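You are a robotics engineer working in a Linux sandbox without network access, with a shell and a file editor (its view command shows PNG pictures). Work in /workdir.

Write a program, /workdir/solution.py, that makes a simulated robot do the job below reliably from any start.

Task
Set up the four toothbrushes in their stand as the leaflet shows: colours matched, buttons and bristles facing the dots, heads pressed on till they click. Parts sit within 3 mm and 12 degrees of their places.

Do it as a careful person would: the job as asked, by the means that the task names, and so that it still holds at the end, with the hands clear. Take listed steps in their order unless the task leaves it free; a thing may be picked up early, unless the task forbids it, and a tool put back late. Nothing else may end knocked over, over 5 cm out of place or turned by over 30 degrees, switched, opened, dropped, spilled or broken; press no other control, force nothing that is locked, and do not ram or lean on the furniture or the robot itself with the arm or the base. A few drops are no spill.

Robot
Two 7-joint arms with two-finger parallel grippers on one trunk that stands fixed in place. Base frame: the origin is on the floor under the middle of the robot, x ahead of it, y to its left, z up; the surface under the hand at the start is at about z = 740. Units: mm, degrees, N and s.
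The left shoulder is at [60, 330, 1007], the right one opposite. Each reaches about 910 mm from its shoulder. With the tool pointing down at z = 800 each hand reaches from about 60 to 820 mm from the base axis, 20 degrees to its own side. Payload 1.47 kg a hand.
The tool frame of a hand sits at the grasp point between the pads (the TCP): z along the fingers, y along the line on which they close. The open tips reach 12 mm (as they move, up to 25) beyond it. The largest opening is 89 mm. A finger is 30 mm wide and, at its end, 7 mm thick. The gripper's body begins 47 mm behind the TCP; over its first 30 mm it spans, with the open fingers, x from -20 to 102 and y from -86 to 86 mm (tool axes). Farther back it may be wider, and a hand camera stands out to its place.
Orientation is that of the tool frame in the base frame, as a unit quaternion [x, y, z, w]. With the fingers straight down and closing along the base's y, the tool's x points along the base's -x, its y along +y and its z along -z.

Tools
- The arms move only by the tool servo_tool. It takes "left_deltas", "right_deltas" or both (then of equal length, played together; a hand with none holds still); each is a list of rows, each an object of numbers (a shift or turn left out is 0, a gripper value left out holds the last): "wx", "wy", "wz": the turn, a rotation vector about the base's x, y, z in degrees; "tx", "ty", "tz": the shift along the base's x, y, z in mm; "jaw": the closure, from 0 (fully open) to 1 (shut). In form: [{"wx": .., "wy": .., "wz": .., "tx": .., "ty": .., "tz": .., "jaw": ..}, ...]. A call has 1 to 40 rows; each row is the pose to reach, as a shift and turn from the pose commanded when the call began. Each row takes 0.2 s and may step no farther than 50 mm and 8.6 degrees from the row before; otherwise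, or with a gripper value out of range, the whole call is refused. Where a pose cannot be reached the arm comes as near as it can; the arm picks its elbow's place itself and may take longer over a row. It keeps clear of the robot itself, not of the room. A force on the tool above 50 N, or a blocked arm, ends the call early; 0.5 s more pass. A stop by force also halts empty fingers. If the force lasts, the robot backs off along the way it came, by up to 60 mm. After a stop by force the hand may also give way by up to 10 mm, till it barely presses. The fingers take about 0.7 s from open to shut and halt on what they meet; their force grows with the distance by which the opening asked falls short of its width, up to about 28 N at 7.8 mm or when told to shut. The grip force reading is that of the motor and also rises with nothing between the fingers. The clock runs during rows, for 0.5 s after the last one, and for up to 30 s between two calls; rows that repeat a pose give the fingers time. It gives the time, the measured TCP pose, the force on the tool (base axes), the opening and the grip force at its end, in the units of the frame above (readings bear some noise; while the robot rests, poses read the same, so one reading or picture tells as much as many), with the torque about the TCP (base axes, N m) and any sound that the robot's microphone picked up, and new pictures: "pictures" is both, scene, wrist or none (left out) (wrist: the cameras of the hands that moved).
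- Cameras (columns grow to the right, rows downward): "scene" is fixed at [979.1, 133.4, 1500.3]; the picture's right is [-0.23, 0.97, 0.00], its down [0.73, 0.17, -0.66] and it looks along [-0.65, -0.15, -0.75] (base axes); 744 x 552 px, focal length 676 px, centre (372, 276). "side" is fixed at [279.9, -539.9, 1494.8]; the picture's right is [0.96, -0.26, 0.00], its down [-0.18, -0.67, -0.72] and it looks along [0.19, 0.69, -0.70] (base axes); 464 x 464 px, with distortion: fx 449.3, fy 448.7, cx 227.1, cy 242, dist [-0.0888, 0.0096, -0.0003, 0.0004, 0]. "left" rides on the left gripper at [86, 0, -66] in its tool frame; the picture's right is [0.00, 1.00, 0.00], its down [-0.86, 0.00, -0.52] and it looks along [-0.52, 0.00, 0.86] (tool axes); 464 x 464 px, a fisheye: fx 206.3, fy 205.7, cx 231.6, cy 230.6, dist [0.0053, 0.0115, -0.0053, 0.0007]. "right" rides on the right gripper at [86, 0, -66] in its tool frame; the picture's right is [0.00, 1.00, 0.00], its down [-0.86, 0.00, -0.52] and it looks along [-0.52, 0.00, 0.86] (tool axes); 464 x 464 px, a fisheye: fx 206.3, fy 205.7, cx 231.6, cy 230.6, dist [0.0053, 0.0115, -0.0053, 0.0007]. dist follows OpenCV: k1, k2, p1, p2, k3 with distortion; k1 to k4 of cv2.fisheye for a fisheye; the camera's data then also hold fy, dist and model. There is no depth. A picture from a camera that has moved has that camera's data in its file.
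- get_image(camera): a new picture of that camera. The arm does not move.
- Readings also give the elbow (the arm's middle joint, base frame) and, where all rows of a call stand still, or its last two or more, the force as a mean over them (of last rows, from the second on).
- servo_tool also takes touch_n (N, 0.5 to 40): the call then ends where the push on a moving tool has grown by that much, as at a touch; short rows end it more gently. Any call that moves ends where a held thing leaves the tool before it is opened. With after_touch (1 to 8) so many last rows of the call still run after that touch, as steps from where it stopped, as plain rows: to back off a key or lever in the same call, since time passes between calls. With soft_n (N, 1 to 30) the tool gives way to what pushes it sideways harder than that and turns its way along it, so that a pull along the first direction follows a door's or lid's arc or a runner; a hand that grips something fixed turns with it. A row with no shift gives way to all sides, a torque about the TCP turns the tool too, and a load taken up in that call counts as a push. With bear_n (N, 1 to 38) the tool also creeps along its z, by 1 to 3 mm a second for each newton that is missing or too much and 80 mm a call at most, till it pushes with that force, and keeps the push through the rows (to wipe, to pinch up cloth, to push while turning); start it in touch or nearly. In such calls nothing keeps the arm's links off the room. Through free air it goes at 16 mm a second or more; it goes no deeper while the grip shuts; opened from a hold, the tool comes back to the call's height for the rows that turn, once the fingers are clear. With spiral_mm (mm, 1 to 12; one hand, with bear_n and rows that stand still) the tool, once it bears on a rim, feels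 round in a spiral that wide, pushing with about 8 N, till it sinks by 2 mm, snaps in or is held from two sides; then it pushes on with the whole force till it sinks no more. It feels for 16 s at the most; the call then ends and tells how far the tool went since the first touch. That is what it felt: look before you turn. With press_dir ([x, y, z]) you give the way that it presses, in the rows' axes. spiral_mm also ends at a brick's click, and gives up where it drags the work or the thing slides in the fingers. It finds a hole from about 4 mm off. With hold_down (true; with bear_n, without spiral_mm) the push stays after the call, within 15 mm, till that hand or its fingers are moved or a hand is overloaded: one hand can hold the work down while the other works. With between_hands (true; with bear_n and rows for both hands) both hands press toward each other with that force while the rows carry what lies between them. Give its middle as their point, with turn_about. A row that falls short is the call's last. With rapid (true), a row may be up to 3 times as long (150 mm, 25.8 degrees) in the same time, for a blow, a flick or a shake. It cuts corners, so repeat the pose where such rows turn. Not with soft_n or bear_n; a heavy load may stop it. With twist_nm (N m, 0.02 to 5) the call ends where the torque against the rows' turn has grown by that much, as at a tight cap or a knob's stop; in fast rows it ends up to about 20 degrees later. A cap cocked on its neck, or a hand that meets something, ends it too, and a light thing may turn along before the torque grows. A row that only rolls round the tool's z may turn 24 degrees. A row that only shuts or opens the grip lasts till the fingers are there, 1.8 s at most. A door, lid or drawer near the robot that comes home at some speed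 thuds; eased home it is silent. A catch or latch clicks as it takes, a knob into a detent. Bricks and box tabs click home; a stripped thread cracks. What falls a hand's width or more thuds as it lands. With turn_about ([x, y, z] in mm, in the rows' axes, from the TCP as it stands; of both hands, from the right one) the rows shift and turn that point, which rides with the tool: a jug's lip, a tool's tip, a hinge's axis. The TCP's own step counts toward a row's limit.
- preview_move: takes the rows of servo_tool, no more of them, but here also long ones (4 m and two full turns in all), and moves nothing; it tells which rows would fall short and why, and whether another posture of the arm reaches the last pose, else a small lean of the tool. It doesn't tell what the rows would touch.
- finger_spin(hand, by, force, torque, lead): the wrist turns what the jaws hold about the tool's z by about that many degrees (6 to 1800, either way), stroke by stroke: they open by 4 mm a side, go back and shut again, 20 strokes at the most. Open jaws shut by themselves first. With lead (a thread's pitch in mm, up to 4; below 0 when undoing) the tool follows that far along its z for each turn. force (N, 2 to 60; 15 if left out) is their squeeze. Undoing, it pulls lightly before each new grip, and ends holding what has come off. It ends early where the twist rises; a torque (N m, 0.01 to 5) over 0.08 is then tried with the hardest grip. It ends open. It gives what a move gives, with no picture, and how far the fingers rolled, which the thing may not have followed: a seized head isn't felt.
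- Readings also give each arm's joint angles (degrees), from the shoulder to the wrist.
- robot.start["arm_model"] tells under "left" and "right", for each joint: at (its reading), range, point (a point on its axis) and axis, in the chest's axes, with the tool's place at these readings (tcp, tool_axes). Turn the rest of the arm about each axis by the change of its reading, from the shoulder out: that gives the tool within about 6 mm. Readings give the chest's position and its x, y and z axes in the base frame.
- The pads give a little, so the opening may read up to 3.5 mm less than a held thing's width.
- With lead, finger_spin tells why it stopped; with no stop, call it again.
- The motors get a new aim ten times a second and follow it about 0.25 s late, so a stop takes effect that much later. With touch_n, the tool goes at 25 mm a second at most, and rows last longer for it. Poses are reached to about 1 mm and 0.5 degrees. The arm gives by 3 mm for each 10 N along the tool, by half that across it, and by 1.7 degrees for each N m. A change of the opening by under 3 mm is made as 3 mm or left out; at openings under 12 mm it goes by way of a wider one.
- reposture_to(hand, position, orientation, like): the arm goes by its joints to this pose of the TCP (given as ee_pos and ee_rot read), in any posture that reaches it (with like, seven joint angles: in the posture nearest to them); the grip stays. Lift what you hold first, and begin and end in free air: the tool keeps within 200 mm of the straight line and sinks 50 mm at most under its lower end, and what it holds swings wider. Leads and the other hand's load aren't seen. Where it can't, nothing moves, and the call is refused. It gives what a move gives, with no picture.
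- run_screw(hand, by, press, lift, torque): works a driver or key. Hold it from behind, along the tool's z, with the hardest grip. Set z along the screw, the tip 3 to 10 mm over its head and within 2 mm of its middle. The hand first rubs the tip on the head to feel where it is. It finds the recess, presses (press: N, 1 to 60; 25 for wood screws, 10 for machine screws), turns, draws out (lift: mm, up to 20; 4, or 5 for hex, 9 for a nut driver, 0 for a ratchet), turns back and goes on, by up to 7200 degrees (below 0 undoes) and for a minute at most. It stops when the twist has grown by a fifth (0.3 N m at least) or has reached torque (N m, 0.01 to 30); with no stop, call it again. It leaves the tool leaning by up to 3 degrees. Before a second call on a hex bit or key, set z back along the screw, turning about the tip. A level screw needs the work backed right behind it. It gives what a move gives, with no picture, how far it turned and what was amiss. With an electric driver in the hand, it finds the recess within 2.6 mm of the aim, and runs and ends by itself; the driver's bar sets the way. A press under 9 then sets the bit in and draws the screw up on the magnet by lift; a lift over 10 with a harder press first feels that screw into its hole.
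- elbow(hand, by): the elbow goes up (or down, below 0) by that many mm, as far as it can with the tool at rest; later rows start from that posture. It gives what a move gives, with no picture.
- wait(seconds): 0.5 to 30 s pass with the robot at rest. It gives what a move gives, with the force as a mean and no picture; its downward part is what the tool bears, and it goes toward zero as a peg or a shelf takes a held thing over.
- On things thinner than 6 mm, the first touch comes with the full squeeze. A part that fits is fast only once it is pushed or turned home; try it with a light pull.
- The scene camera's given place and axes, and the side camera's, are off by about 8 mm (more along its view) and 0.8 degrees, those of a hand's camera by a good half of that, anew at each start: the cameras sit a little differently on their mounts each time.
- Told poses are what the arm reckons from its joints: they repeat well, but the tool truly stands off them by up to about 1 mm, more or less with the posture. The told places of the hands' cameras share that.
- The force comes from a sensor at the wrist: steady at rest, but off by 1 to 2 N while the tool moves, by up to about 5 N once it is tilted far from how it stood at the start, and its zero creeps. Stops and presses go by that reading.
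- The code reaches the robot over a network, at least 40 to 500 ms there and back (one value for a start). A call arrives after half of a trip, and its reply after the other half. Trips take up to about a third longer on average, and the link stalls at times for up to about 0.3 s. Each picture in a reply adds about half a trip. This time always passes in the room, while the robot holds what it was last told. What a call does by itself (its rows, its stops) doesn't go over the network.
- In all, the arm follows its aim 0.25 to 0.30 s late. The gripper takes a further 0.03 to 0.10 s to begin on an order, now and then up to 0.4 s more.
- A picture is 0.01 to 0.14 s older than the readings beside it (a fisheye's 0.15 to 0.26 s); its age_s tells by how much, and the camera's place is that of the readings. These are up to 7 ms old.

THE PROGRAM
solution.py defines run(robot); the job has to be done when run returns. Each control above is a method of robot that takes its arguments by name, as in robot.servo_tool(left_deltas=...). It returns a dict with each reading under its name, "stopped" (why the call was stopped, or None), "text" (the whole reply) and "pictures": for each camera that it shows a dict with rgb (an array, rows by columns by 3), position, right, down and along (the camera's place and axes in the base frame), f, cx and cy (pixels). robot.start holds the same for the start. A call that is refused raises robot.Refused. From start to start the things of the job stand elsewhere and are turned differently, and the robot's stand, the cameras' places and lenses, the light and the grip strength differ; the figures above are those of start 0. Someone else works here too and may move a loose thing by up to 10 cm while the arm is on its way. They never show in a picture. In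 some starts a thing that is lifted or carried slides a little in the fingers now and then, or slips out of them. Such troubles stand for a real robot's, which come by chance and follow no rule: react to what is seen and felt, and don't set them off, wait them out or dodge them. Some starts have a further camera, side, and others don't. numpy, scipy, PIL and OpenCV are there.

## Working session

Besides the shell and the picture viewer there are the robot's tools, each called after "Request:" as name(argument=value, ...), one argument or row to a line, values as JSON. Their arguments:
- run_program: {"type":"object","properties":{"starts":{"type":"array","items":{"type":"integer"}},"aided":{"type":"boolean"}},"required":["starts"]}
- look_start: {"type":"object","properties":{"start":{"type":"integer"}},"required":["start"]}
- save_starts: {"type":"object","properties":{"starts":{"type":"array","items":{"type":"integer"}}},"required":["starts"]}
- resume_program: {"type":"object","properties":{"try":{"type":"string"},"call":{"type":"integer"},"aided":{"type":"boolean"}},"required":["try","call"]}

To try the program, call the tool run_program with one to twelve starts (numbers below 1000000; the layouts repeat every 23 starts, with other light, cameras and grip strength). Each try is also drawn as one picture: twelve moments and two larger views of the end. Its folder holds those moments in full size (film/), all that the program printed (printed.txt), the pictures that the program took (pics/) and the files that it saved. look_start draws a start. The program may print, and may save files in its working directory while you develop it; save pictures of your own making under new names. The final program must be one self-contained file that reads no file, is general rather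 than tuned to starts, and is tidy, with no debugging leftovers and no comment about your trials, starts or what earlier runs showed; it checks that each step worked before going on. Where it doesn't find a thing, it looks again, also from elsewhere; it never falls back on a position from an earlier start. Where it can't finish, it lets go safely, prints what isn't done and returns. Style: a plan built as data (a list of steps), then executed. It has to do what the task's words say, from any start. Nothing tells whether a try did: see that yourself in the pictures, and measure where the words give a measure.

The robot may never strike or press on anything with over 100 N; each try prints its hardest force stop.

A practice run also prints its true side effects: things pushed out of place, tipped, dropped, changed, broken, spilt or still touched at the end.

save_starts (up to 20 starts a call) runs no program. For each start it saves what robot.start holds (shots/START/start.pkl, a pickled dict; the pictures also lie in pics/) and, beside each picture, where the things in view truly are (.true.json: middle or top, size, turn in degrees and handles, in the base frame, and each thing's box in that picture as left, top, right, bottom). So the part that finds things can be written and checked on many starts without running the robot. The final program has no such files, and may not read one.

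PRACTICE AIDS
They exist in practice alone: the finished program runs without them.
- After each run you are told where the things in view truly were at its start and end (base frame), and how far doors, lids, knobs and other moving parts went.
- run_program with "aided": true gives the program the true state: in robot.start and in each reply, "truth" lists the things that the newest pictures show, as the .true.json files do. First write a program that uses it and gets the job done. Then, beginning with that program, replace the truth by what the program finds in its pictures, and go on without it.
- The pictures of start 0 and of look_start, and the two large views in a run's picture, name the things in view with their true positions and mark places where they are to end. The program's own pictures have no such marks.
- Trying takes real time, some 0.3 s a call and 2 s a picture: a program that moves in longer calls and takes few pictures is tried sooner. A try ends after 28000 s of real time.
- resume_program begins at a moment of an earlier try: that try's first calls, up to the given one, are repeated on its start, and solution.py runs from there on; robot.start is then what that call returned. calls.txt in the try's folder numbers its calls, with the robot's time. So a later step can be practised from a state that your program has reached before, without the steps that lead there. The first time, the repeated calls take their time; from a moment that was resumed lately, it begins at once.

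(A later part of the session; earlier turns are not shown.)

```bash
cd /workdir && wc -l src/*.py && cat src/i_job.py
```

```text
   89 src/a_geom.py
  176 src/b_shapes.py
  283 src/c_vision.py
  110 src/d_search.py
   64 src/e_calib.py
  195 src/f_plan.py
  184 src/g_arm.py
  160 src/h_scene.py
  420 src/i_job.py
 1681 total
# --------------------------------------------------------------------------------------- the job

Step = namedtuple('Step', 'action kind slot')
ATTEMPTS, TAPS, CLICK_FORCE, ASKEW = 8, 10, 45, 6
OVERVIEWS = [(600, 0), (650, -100), (560, 120), (700, 0)]
# how far toward the arm's own side of the stand to look, the wrist's roll, where the tool frame
# has that point, and the gap of the fingers
SURVEY = [(0, 30, (-190, 0, 190), 89), (0, 60, (-20, -50, 165), 89), (0, 170, (50, -30, 160), 15),
          (0, 100, (20, 40, 170), 45), (170, 25, (-130, 0, 170), 89)]
SEARCH = [(40, (-60, 0, 200)), (40, (-40, 110, 200)), (130, (0, -60, 200))]


def make_plan(scene):
    """Handles, rings, heads; each from the far end of the row, so the hands work toward the robot."""
    slots = np.argsort(-apply(scene.stand, HOLES)[:, 0]).tolist()
    stages = [(Handle, ['put']), (Ring, ['put']), (Head, ['put', 'face', 'click'])]
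    return [Step(action, kind, slot) for kind, actions in stages for slot in slots for action in actions]


class Job:
    def __init__(self, robot):
        self.robot, self.arms = robot, [Arm(robot, side) for side in ('left', 'right')]
        self.arm, self.scene = self.arms[0], None
        self.grasp = self.origin = None     # how the part in the hand was taken, and from where

    # ---- looking round

    def room(self, wary=False):
        """The known things; to be wary of unknown ones, with a floor at the height of a handle."""
        room = self.scene.room() if self.scene else Room(np.zeros((0, 4)), BOARD, 800)
        if wary or not self.scene:
            room.floor += SHAFT_TOP
        return room

    def use(self, arm):
        """Work with one arm; the other waits at its side."""
        for other in self.arms:
            if (other is not arm or other.twisted) and differ(other.aim, other.home, 5, 5):
                other.travel(other.home, self.room(wary=True))
            if other.twisted:
                other.untwist()
        self.arm = arm or self.arm
        return arm

    def look_at(self, point, roll, offset, gap=None):
        arm, room = self.arm, self.room(wary=True)
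        return arm.travel(arm.vantage(np.array(point, float), roll, offset, room), room, gap, look=True)

    def look_from(self, point, side):
        """A close view of a point from a side, by the hand that gets it best."""
        room = self.room()
        options = {arm: arm.viewpoint(point, unit(side), room) for arm in self.arms}
        arm = min(options, key=lambda arm: options[arm][1] + .7 * (arm is not self.arm))
        if np.isinf(options[arm][1]):
            raise Mishap('neither camera gets there')
        return self.use(arm).travel(options[arm][0], room, LOOKING_GAP, look=True)

    def first_sight(self):
        """The stand's rough pose and its colours."""
        height = BOARD + STAND_SIZE[2]
        for arm, place in itertools.product(self.arms, OVERVIEWS):
            self.use(arm)
            found = search_stand([self.look_at((*place, height), 40, (0, 0, 270), FULL_GAP)], ZONE, height)
            if found:
                return found
        raise Mishap('the stand is not to be seen')

    def survey(self):
        """Find the stand, calibrate both cameras on it and find the parts."""
        stand, colours = self.first_sight()
        views = []
        for arm in self.arms:
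            self.use(arm)
            for _ in range(3):
                own = [self.look_at(stand[:3, 3] + Y * aside * arm.sign, *vantage) for aside, *vantage in SURVEY]
                fitted = calibrate(arm.eye, own, stand, colours, ZONE)
                found = fitted is not None and search_stand(own, ZONE, fitted[2, 3])
                if found:
                    break
                stand, colours = search_stand(own[-2:], ZONE, stand[2, 3]) or (stand, colours)
            else:
                raise Mishap(f'the {arm.side} camera cannot be calibrated')
            stand, colours = found
            views += own
        self.scene = Scene(stand, colours)
        self.scene.measure_stand(own[1:4])
        self.scene.find_supplied(views)

    def read_front(self, part):
        """Look at an upright part from its front, to know well how it is turned. Tells whether that shows."""
        return any(self.scene.measure_front(part, self.look_from(apply(part.pose, part.front), part.pose[:3, 0] + .8 * Z))
                   for _ in range(3))

    def confirm(self, part):
        """Look whether a part is in its slot; if not, it counts as lost."""
        scene, side = self.scene, self.scene.stand[:3, 0] + .5 * Z
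        if isinstance(part, Head):
            there = self.read_front(part)
        elif isinstance(part, Ring):
            there = scene.ring_shows(part, self.look_from(apply(part.pose, part.key), side))
        else:
            there = scene.measure_handle(part.slot, [self.look_from(apply(part.pose, BUTTON), side)])
        if not there:
            part.lose()
        return there

    def search(self, part, slot):
        """Look for a part where it was last, then all over the board, with either hand."""
        scene, last_seen = self.scene, part.last_seen
        seat = pose(Z * np.mean(part.stops)) @ scene.seat(part, slot)
        if norm(last_seen[:2] - seat[:2, 3]) < 15:
            part.pose, part.slot, part.done = seat, slot, {'put'}
            if self.confirm(part):
                return
        part.sought = True
        middle = scene.supplied.mean(0)
        for point in [last_seen] + [middle + shift for shift in (0 * X, -170 * Y, 170 * Y, -150 * X)]:
            point = np.r_[point[:2], scene.board]
            self.use(min(self.arms, key=lambda arm: norm(point - arm.shoulder) - 90 * (arm is self.arm)))
            if scene.find_fallen(part, [self.look_at(point, *vantage, FULL_GAP) for vantage in SEARCH]):
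                return

    def find_stand(self):
        """Find the stand again, with whatever is in the hand."""
        views = []
        for vantage in SEARCH:
            views.append(self.look_at(self.scene.stand[:3, 3], *vantage))
            if self.scene.find_stand(views):
                return
        raise Mishap('the stand is not to be seen')

    def doubt_slot(self, slot):
        """After a surprise at a slot, find the stand again and forget what no longer shows there."""
        if self.arm.load:
            self.put_aside()
        self.find_stand()
        any(self.confirm(part) for part in reversed(self.scene.in_slot(slot)))

    # ---- taking a part

    def choose(self, part, slot, taking=None):
        scene = self.scene
        room = scene.room(part, *scene.in_slot(slot))
        if taking is None:
            round_part = scene.room(part)
            round_part.floor = part.lowest(part.pose) - part.perch * (part.pose[2, 3] > scene.board + 4 and stands(part.pose))
            taking = {arm: stances(part, part.pose, arm, round_part, part.opening) + (arm is not self.arm)
                      for arm in self.arms}
        return choose_grasp(part, taking, scene.seat(part, slot), self.arms, room, lambda: scene.rests(part))

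    def pick_part(self, step):
        """The loose part for a step, if one is needed; of the heads, the one that is easiest to bring."""
        loose = [part for part in self.scene.parts if isinstance(part, step.kind) and part.slot is None
                 and (step.kind is Head or part.colour == self.scene.colours[step.slot])]
        for part in loose:
            if part.pose is None and not (part.sought and any(other.pose is not None for other in loose)):
                self.search(part, step.slot)
            if part.slot is not None:
                return None
        seen = [part for part in loose if part.pose is not None]
        if not seen:
            raise Mishap(f'the {loose[0]} is not to be seen')
        return min(seen, key=lambda part: self.choose(part, step.slot).cost) if len(seen) > 1 else seen[0]

    def close_on(self, part, grasp):
        """Come down on a part, measuring it on the way, and shut the fingers on it."""
        def check(condition, trouble):
            if not condition:
                part.lose()
                raise Mishap(f'the {part} {trouble}')

        scene, arm = self.scene, self.use(grasp.arm)
        views = [arm.travel(pose(Z * part.rise) @ part.pose @ grasp.tool, self.room(), part.opening, look=True)]
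        check(scene.measure(part, views, rough=part.slot is None), 'is not where it was')
        goal = part.pose @ grasp.tool
        arm.move(pose(Z * (part.rise - 8)) @ goal)
        if arm.move(goal, stride=5, touch=6, rest=2, look=True):
            check((arm.tool - goal)[2, 3] < 3, 'cannot be got at')
            arm.move(pose(Z * .7) @ arm.tool, rest=2, look=True)
            grasp = grasp._replace(tool=inv(part.pose) @ pose(Z * (arm.tool - goal)[2, 3]) @ goal)
        check(scene.measure(part, views + [arm.view()]), 'is not between the fingers')
        miss = apply(inv(arm.tool), apply(part.pose, grasp.tool[:3, 3])) * (.5, 1, .5)
        if norm(miss) > .6:
            arm.shift(arm.tool[:3, :3] @ miss)
        arm.follow([arm.aim], gap=0, rest=2)
        check(.72 * part.width < arm.gap < 1.15 * part.width, 'has not been caught')
        grip = inv(arm.tool) @ part.pose
        grip[1, 3] -= apply(grip, Z * part.edges[0])[1]
        arm.load, arm.grip, arm.held_gap = part, grip, arm.gap
        self.grasp, self.origin = grasp._replace(tool=inv(grip)), part.pose
        part.lose()

    def take(self, part, slot):
        if part.keyed and stands(part.pose) and not self.read_front(part):
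            part.lose()
            raise Mishap(f'the front of the {part} does not show')
        grasp = self.choose(part, slot)
        if np.isinf(grasp.cost):
            part.lose()
            raise Mishap(f'no grasp brings the {part} to its place')
        self.close_on(part, grasp)
        self.arm.shift(Z * (part.lead + 10), stride=15)

    # ---- putting it in its place

    def measure_grip(self, view):
        """Find how the part lies in the hand now, starting from how it was taken."""
        arm, part = self.arm, self.arm.load
        pivot = turn(Z * SPINS[self.grasp.spin]) @ pose(Z * (part.edges[0] + 5))
        found = fit(part.pieces, part.feature, view.tool @ inv(self.grasp.tool), [view], part.play_in_hand,
                    stages=(1.5, .7, .4, 0, 0, 0), pivot=pivot)
        arm.grip = inv(view.tool) @ found.pose
        view.held = [apply(found.pose, outline(part.pieces))]

    def line_up(self, part, slot):
        """Bring the held part over its seat, measuring both on the way. Gives the seat's pose."""
        arm, scene = self.arm, self.scene
        spin = turn(Z * wrap(yaw_of(self.grasp.goal) - yaw_of(scene.stand)))
        views = []
        for height in (32, 10):
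            over = pose(Z * (part.lead + height)) @ scene.seat(part, slot) @ spin @ inv(arm.grip)
            if views:
                arm.move(over, stride=12, rest=2, look=True)
            else:
                arm.travel(over, self.room(), look=True)
            views.append(arm.view())
            self.measure_grip(views[-1])
            if not (scene.measure_stand(views) if isinstance(part, Handle) else scene.measure_handle(slot, views)):
                before = scene.stand
                arm.shift(Z * 20)
                self.find_stand()
                if not differ(scene.stand, before, 4, 2):
                    self.doubt_slot(slot)
                raise Mishap(f'the seat of the {part} is not where it was')
        return scene.seat(part, slot) @ spin

    def feel_in(self, part, seat):
        """Lower the held part till it is past the rim; after a miss, try the likeliest place left."""
        arm = self.arm
        offsets = level_grid(((-4, 4.1), (-4, 4.1)), 0, .2)
        sight = unit((arm.tool @ arm.eye.mount - seat)[:3, 3] * (1, 1, 0))
        chance = (1 + (offsets @ sight / 1.2) ** 2 + (offsets @ np.cross(Z, sight) / .7) ** 2) ** -2.5
        for _ in range(TAPS):
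            best = offsets.reshape(-1, 3)[blur(chance, part.play / .4).argmax()]
            arm.home_in(pose(best) @ seat @ inv(arm.grip), (part.rim + 5, part.rim + 2.5, -3))
            landed = (arm.held - seat)[:3, 3]
            if landed[2] < part.rim - 3.5:
                if landed[2] > part.stops[0] + 2:
                    arm.press(part.push, landed[2] - (part.stops[0] or -3))
                if (arm.held - seat)[2, 3] < part.stops[0] + 4.5:
                    return True
            chance = chance * (.03 + ramp(norm(offsets - landed * (1, 1, 0), axis=-1) / part.play, .7, 1.3))
            arm.shift(Z * (part.rim + 6 - (arm.held - seat)[2, 3]))
        return False

    def let_go(self):
        """Open the fingers a little and draw them off upward."""
        arm, part = self.arm, self.arm.load
        part.pose, arm.load = upright(arm.held[:3, 3], yaw_of(arm.held)), None
        arm.follow([arm.aim], gap=arm.held_gap + part.release - part.width, rest=1)
        arm.shift(Z * part.rise, stride=20, rest=2, look=True)
        return arm.view()

    def set_down(self, rest):
        """Lower the held part onto a place till it stands."""
        arm = self.arm
        if differ(arm.held, pose(Z * (arm.held - rest)[2, 3]) @ rest, 5, 10):
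            arm.travel(pose(Z * 30) @ rest @ inv(arm.grip), self.room())
        with contextlib.suppress(Slip):
            arm.move(pose(Z * -45) @ rest @ inv(arm.grip), stride=3, touch=2)
        arm.grip = inv(arm.tool) @ rest
        self.let_go()

    def as_held(self):
        """Stances in which only the present grasp is possible."""
        cost = np.full((len(SPINS), len(holds(type(self.arm.load))[1])), np.inf)
        cost[self.grasp.spin, self.grasp.hold] = 0
        return {self.arm: cost}

    def put_aside(self):
        """Stand the held part on a free place on the board."""
        arm, part, room = self.arm, self.arm.load, self.scene.room()
        rests = [rest @ turn(Z * spin) for rest in self.scene.rests(part) for spin in (0, 45, -45, 90, -90, 180)]
        grasps = [best_grasp(part, rest, self.as_held(), {arm: stances(part, rest, arm, room, part.opening)})
                  for rest in rests]
        self.set_down(min(grasps, key=lambda grasp: grasp.cost).goal)

    def give(self, slot):
        arm, part, scene = self.arm, self.arm.load, self.scene
        grasp = self.choose(part, slot, self.as_held())
        if np.isinf(grasp.cost):
            return self.put_aside()
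        self.grasp = grasp._replace(tool=self.grasp.tool)
        if not grasp.final:
            return self.set_down(grasp.goal)
        seat = self.line_up(part, slot)
        arm.clicked = False
        if not self.feel_in(part, seat):
            arm.shift(Z * (part.lead - part.rim + 10))
            self.put_aside()
            raise Mishap(f'the {part} does not go on')
        view = self.let_go()
        part.slot, part.done = slot, {'put', 'click'} if arm.clicked else {'put'}
        if not isinstance(part, Head) and not scene.measure_handle(slot, [view]):
            self.doubt_slot(slot)

    # ---- the steps

    def put(self, step):
        """Bring a loose part to its slot."""
        if not self.arm.load and (part := self.pick_part(step)):
            self.take(part, step.slot)
        if self.arm.load:
            self.give(step.slot)

    def face(self, step):
        """See that a head's bristles face the dots; if not, twist it on its shaft.

        The handle turns along until its hole stops it, so the twist goes that much too far and back.
        """
        scene = self.scene
        head = scene.in_slot(step.slot, Head)[0]
        if not self.confirm(head):
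            return self.doubt_slot(step.slot)
        askew = wrap(yaw_of(head.pose) - yaw_of(scene.stand))
        if abs(askew) < ASKEW or 'click' in head.done:
            return head.done.add('face')
        spins = [-askew - HOLE_PLAY * np.sign(askew), -askew]
        room = scene.room(*scene.in_slot(step.slot))
        ends = [{arm: stances(head, head.pose @ turn(Z * spin), arm, room, head.opening) for arm in self.arms}
                for spin in (0, spins[0])]
        grasp = best_grasp(head, head.pose, *ends)
        if np.isinf(grasp.cost):
            raise Mishap(f'no grasp turns the {head}')
        self.close_on(head, grasp)
        start = self.arm.aim @ self.arm.grip
        for spin in spins:
            self.arm.move(start @ turn(Z * spin) @ inv(self.arm.grip), rest=1)
        self.let_go()
        head.slot, head.done = step.slot, {'put'}

    def click(self, step):
        """Press a head home with the tips of the shut fingers."""
        scene = self.scene
        head = scene.in_slot(step.slot, Head)[0]
        tip, options = Z * tip_reach(0), []
        for arm in self.arms:
            tools, cost = arm.aimed_at(apply(head.pose, Z * (HEAD_HEIGHT + 15)), [tip], 3 * head.pose[:3, 0], range(0, 25, 3))
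            cost += 40 * (1 + tools[:, 2, 2]) + 1.5 * (arm is not self.arm)
            options.append((cost.min(), arm, tools[cost.argmin()]))
        _, arm, over = min(options, key=lambda option: option[0])
        there = scene.measure(head, [self.use(arm).travel(over, self.room(), head.opening, look=True)])
        arm.follow([arm.aim], gap=0, rest=1)
        arm.clicked = False
        if there and arm.home_in(pose(apply(head.pose, Z * HEAD_HEIGHT), over[:3, :3]) @ pose(-tip), (8, 4, -6)):
            arm.press(CLICK_FORCE, head.rim)
            head.pose[2, 3] = apply(arm.tool, tip)[2] - HEAD_HEIGHT
            if arm.clicked or (head.pose - scene.seat(head, step.slot))[2, 3] < 1.5:
                head.done.add('click')
        arm.shift(Z * 20, stride=10)
        if 'click' not in head.done:
            head.done.discard('face')
            raise Mishap(f'the {head} has not clicked')

    def is_done(self, step):
        return any(step.action in part.done for part in self.scene.in_slot(step.slot, step.kind))

    def recover(self, mishap):
        """After a mishap, free the hand of a part that has slipped and lift it clear."""
        arm, part = self.arm, self.arm.load
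        if part and isinstance(mishap, Slip):
            part.last_seen = arm.held[:3, 3]
            if arm.tighten():
                arm.grip = arm.grip @ pose(-Z * (part.lead + 10))
                if norm(part.last_seen[:2] - self.origin[:2, 3]) < 5:
                    self.set_down(self.origin)
                else:
                    self.put_aside()
        if not arm.load and 2.5 < arm.gap < 30:
            arm.follow([arm.aim], gap=36)
        if self.room().clearance(arm.tool[None], arm.gap)[0][0] < 25 or arm.tool[2, 3] < BOARD + 100:
            arm.shift(Z * 60, stride=15)

    def attempt(self, action, *details):
        """Do something, and recover if it goes wrong."""
        for _ in range(3):
            try:
                return action(*details)
            except (Mishap, self.robot.Refused) as mishap:
                print(mishap)
                action, details = self.recover, [mishap]

    def carry_out(self, plan):
        """Always take the first step that is still open. One that keeps failing ends its slot."""
        attempts, given_up = dict.fromkeys(plan, 0), set()
        while step := next((step for step in plan if step.slot not in given_up and not self.is_done(step)), None):
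            attempts[step] += 1
            if attempts[step] <= ATTEMPTS:
                self.attempt(getattr(self, step.action), step)
                continue
            given_up.add(step.slot)
            if self.arm.load:
                self.attempt(self.put_aside)
            if self.arm.load:
                return


def run(robot):
    job = Job(robot)
    for _ in range(3):
        if not job.scene:
            job.attempt(job.survey)
    plan = make_plan(job.scene) if job.scene else []
    job.carry_out(plan)
    job.attempt(job.use, None)
    if not plan:
        print('not done: anything, as the stand was not found')
    for step in plan:
        if not job.is_done(step):
            print('not done:', step.action, step.kind.__name__.lower(), job.scene.colours[step.slot])
```

```bash
cd /workdir && cat src/h_scene.py && cat dev/hy.py && cat dev/t3.py
```

```text
# ----------------------------------------------------------------------------- what stands where

ZONE = ((280, 900), (-460, 460))            # the part of the table that is searched, in x and y


class Scene:
    """The stand and the parts, as last seen. A part in a hand, or a lost one, has no pose."""

    def __init__(self, stand, colours):
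        self.stand, self.colours = stand, colours
        self.board = stand[2, 3] - STAND_SIZE[2]
        self.parts = [kind(colour) for kind in (Handle, Ring) for colour in colours] + [Head('teal') for _ in colours]
        self.supplied = np.zeros((0, 3))    # where the parts stood at first
        self.pegs = np.zeros((0, 4))        # balls for the pegs that the rings and heads stood on
        self.far = 0                        # beyond this, the leaflet may stand

    def known(self, *but):
        return [part for part in self.parts if part.pose is not None and part not in but]

    def in_slot(self, slot, kind=Part):
        return [part for part in self.parts if part.slot == slot and isinstance(part, kind)]

    def room(self, *but):
        pegs = [peg for peg in self.pegs if all(part.pose is None or norm(peg[:2] - part.pose[:2, 3]) > 8 for part in but)]
        balls = np.vstack([placed(self.stand, STAND_BALLS), *pegs] + [placed(p.pose, p.balls) for p in self.known(*but)])
        self.far = max(self.far, balls[:, 0].max() + 35)
        return Room(balls, self.board, self.far)

    def seat(self, part, slot):
        """The pose in which a part belongs: in a hole, or on the handle that stands there."""
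        seat = self.stand @ pose(HOLES[slot] + Z * part.seat)
        if not isinstance(part, Handle):
            seat[:3, 3] = apply(self.in_slot(slot, Handle)[0].pose, Z * (part.seat - Handle.seat))
        return seat

    def rests(self, part):
        """Free places on the board, amid the other things, where a part can be set down."""
        balls = np.vstack([self.room(part).balls, self.pegs])
        grid = level_grid(ZONE, self.board, 15).reshape(-1, 3)
        border = cv2.convexHull(self.supplied[:, :2].astype(np.float32))
        grid = grid[[cv2.pointPolygonTest(border, tuple(point[:2]), True) > 0 for point in grid]]
        free = (norm(grid[:, None, :2] - balls[:, :2], axis=-1) - balls[:, 3]).min(1)
        rests = []
        for point in grid[np.argsort(-free)][:max(1, (free > 30).sum())]:
            if all(norm(point - rest[:3, 3]) > 70 for rest in rests):
                rests.append(upright(point, 180))
        return rests[:5]

    def hiding(self, point, *but, stand=True):
        """For each view, the bodies that may hide a point; with no point, all of them."""
        bodies = [apply(part.pose, outline(part.pieces)) for part in self.known(*but)]
        bodies += [apply(self.stand, block) for block in STAND_BLOCKS if stand]

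        def nearer(view):
            eye = view.camera[:2, 3]
            reach = np.inf if point is None else norm(point[:2] - eye)
            return [body for body in bodies if norm(body.mean(0)[:2] - eye) < reach] + view.held
        return nearer

    def find_supplied(self, views):
        for part in self.parts:
            self.find(part, views, [(self.board + part.perch, [resting(part.key, pose(), 0)])])
        self.supplied = np.array([self.stand[:3, 3]] + [part.pose[:3, 3] for part in self.known()])
        self.pegs = np.array([(*part.pose[:2, 3], self.board + 9, 8) for part in self.known()
                              if not isinstance(part, Handle)]).reshape(-1, 4)

    def find_fallen(self, part, views):
        """Search the views for a part, standing or lying, on the board or beside it."""
        standing, table = [resting(part.key, pose(), 0)], self.board - BOARD_HEIGHT
        places = [(level, standing) for level in {self.board + part.perch, self.board, table}]
        return self.find(part, views, places + [(level, part.lying) for level in (self.board, table)], 6)

    def find(self, part, views, places, tries=4):
        """Search the views for a part. places lists levels, each with the attitudes on it."""
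        fits = []
        for guess in candidates(part, views, ZONE, places, self.hiding(None, part, stand=isinstance(part, Ring)))[:tries]:
            found = identify(part, guess, views, self.hiding(guess[:3, 3], part))
            taken = any(norm(apply(found.pose, part.key) - apply(other.pose, other.key)) < 12 for other in self.known())
            if found.match > part.least_match and found.sharp > .45 and not taken:
                fits.append(found)
                if len(places) == 1:
                    break
        if fits:
            part.pose = max(fits, key=lambda found: found.match + found.sharp).pose
        return bool(fits)

    def round_about(self, part):
        """For each view, the bodies that may hide a part."""
        if part.slot is not None:
            return self.hiding(part.pose[:3, 3], *self.in_slot(part.slot), stand=False)
        return self.hiding(apply(part.pose, part.key), part)

    def measure(self, part, views, rough=False):
        """Refine a part's pose from close by. Tells whether it shows there."""
        hiding = self.round_about(part)
        guess = fit_body(part, part.pose, views, 4, hiding) if rough else part.pose
        found = fit_part(part, guess, views, 2, hiding)
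        there = part.shows(found, views) and norm((found.pose - part.pose)[:3, 3]) < 10
        if there:
            part.pose = found.pose
        return there

    def measure_front(self, part, view):
        """Refine a part's pose, finding anew how it is turned if need be. Tells whether its front shows."""
        def front_shows():
            button, below = Evidence([view], part.feature).at(apply(part.pose, [BUTTON, BUTTON - 14 * Z]))
            return part.front_in(part.pose, [view]) and (isinstance(part, Head) or below - button > .4)

        there = self.measure(part, [view], rough=part.slot is None)
        if there and front_shows():
            return True
        if not there and part.slot is None:
            part.lose()
            raise Mishap(f'the {part} is not where it was')
        part.pose = best_spin(part, part.pose, [view], self.round_about(part))
        if part.front_in(part.pose, [view]) and self.measure(part, [view]) and front_shows():
            return True
        away = (part.pose - view.camera)[:2, 3]
        part.pose = upright(part.pose[:3, 3], np.degrees(np.arctan2(away[1], away[0])) + 50)
        return False

    def measure_stand(self, views, guess=None):
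        """Refine the stand's pose from close by; what is in it moves along. Tells whether it is there."""
        guess = self.stand if guess is None else guess
        found = fit(STAND_TOP, printed(*COLOURS), guess, views, (2, 2, .7, 0, 0, 1),
                    self.hiding(None, stand=False), (2, 1, .5, 0, 0, 0))
        there = found.match > .55 and not differ(found.pose, guess, 8, 4)
        if there:
            for part in self.known():
                if part.slot is not None:
                    part.pose = found.pose @ inv(self.stand) @ part.pose
            self.stand = found.pose
        return there

    def find_stand(self, views):
        """Search the views for the stand, where it was and round about."""
        if self.measure_stand(views):
            return True
        zone = self.stand[:2, 3:] + (-220, 220)
        found = search_stand(views, zone, self.stand[2, 3], lambda view: view.held, self.colours)
        return bool(found) and norm((found[0] - self.stand)[:3, 3]) < 130 and self.measure_stand(views, found[0])

    def measure_handle(self, slot, views):
        """Refine the place of a handle in the stand. Tells whether it is there."""
        handle = self.in_slot(slot, Handle)[0]
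        pieces = RINGED_HANDLE if self.in_slot(slot, Ring) else SEATED_HANDLE
        hiding = self.hiding(handle.pose[:3, 3], *self.in_slot(slot), stand=False)
        found = fit(pieces, handle.feature, handle.pose, views, (2, 2, .7, 0, 0, 0), hiding, (1.5, 1, .5, 0, 0, 0))
        there = handle.shows(found, views) and not differ(found.pose, self.seat(handle, slot), 7, 25)
        if there:
            handle.pose = found.pose
        return there

    def ring_shows(self, ring, view):
        """Whether a view from the side shows a ring's colour in place of the white of the collar."""
        if not self.measure_handle(ring.slot, [view]):
            return False
        collar = self.seat(ring, ring.slot)[:3, 3] + 3.5 * Z
        toward = unit((view.camera[:3, 3] - collar) * (1, 1, 0))
        return Evidence([view], ring.feature).at(np.array([collar + 5.8 * toward]))[0] > .7
# per head: true yaw (rel. stand) and measurement error through the stages
exec(open('/workdir/dev/lib.py').read())
for run in sys.argv[1:]:
    R=Run(run); sy=[t for t in R.L[-5][1].get('truth',[])+R.st['truth'] if 'stand' in t['name']][0]['yaw']; out=''; last=None
    for f in R.fits:
        if f['name']!='HEAD' or f['who']=='identify': continue
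        t=R.truth(f)
        if not t: continue
        w=R.L[f['call']-1][0]; up=f['fit'][0][2,3]>860
        tag=('A' if up else 'F') if 'look_from' in w else 'g' if f['who']=='measure_grip' else 'c' if 'click' in w else 't' if up else 'h'
        if tag=='F' and last!='F': out+='\n  %d'%f['call']
        e=wrap(yaw_of(f['fit'][0])-t['yaw']+90)
        v=R.view(f['views'][-1],f['side'][-1]); s=unit(apply(inv(f['fit'][0]),v.camera[:3,3])-TUFTS)
        out+=' %s%+.0f'%(tag,e)+('(%.0f)'%wrap(t['yaw']-sy) if up else '')+('[%.0f,%.0f m%.2f]'%(np.degrees(np.arctan2(s[1],s[0])),np.degrees(np.arcsin(s[2])),f['fit'][2]) if tag=='A' else ''); last=tag
    print(R.name,out)
# heads: refit from truth with the current feature; match/sharp/yaw error by sight direction
exec(open('/workdir/dev/lib.py').read())
rows=[]
for run in sys.argv[2:]:
    R=Run(run); H=Head('teal'); seen=set()
    for f in R.fits:
        if f['name']!='HEAD' or f['who'] not in('measure','measure_head') or len(f['views'])>1 or f['views'][0] in seen: continue
        seen.add(f['views'][0]); t=R.truth(f)
        if not t: continue
        tp=tpose(t)@pose(-2*X); views,hid=R.inputs(f); v=views[0]
        there=norm(tp[:2,3]-f['fit'][0][:2,3])<12 and t['tilt']<3
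        g=upright(np.r_[tp[:2,3]+np.random.randn(2),f['guess'][2,3]],yaw_of(tp)+5*np.random.randn()) if there else f['guess']
        s=unit(apply(inv(g),v.camera[:3,3])-TUFTS); free=v.sample(v.free(hid(v)),apply(g,[TUFTS]))[0]
        r=fit(HEAD,H.feature,g,views,(1.5,1.5,.7,.5,.5,6),hid,(1,.5,0,0,0,0))
        rows.append((there,s[0],s[2],free,r.match,r.sharp,wrap(yaw_of(r.pose)-yaw_of(tp)),norm(v.camera[:3,3]-apply(g,TUFTS)),f['who']=='measure_head',int(R.name.split('start')[1]),f['call']))
np.save(sys.argv[1],np.array(rows))
```

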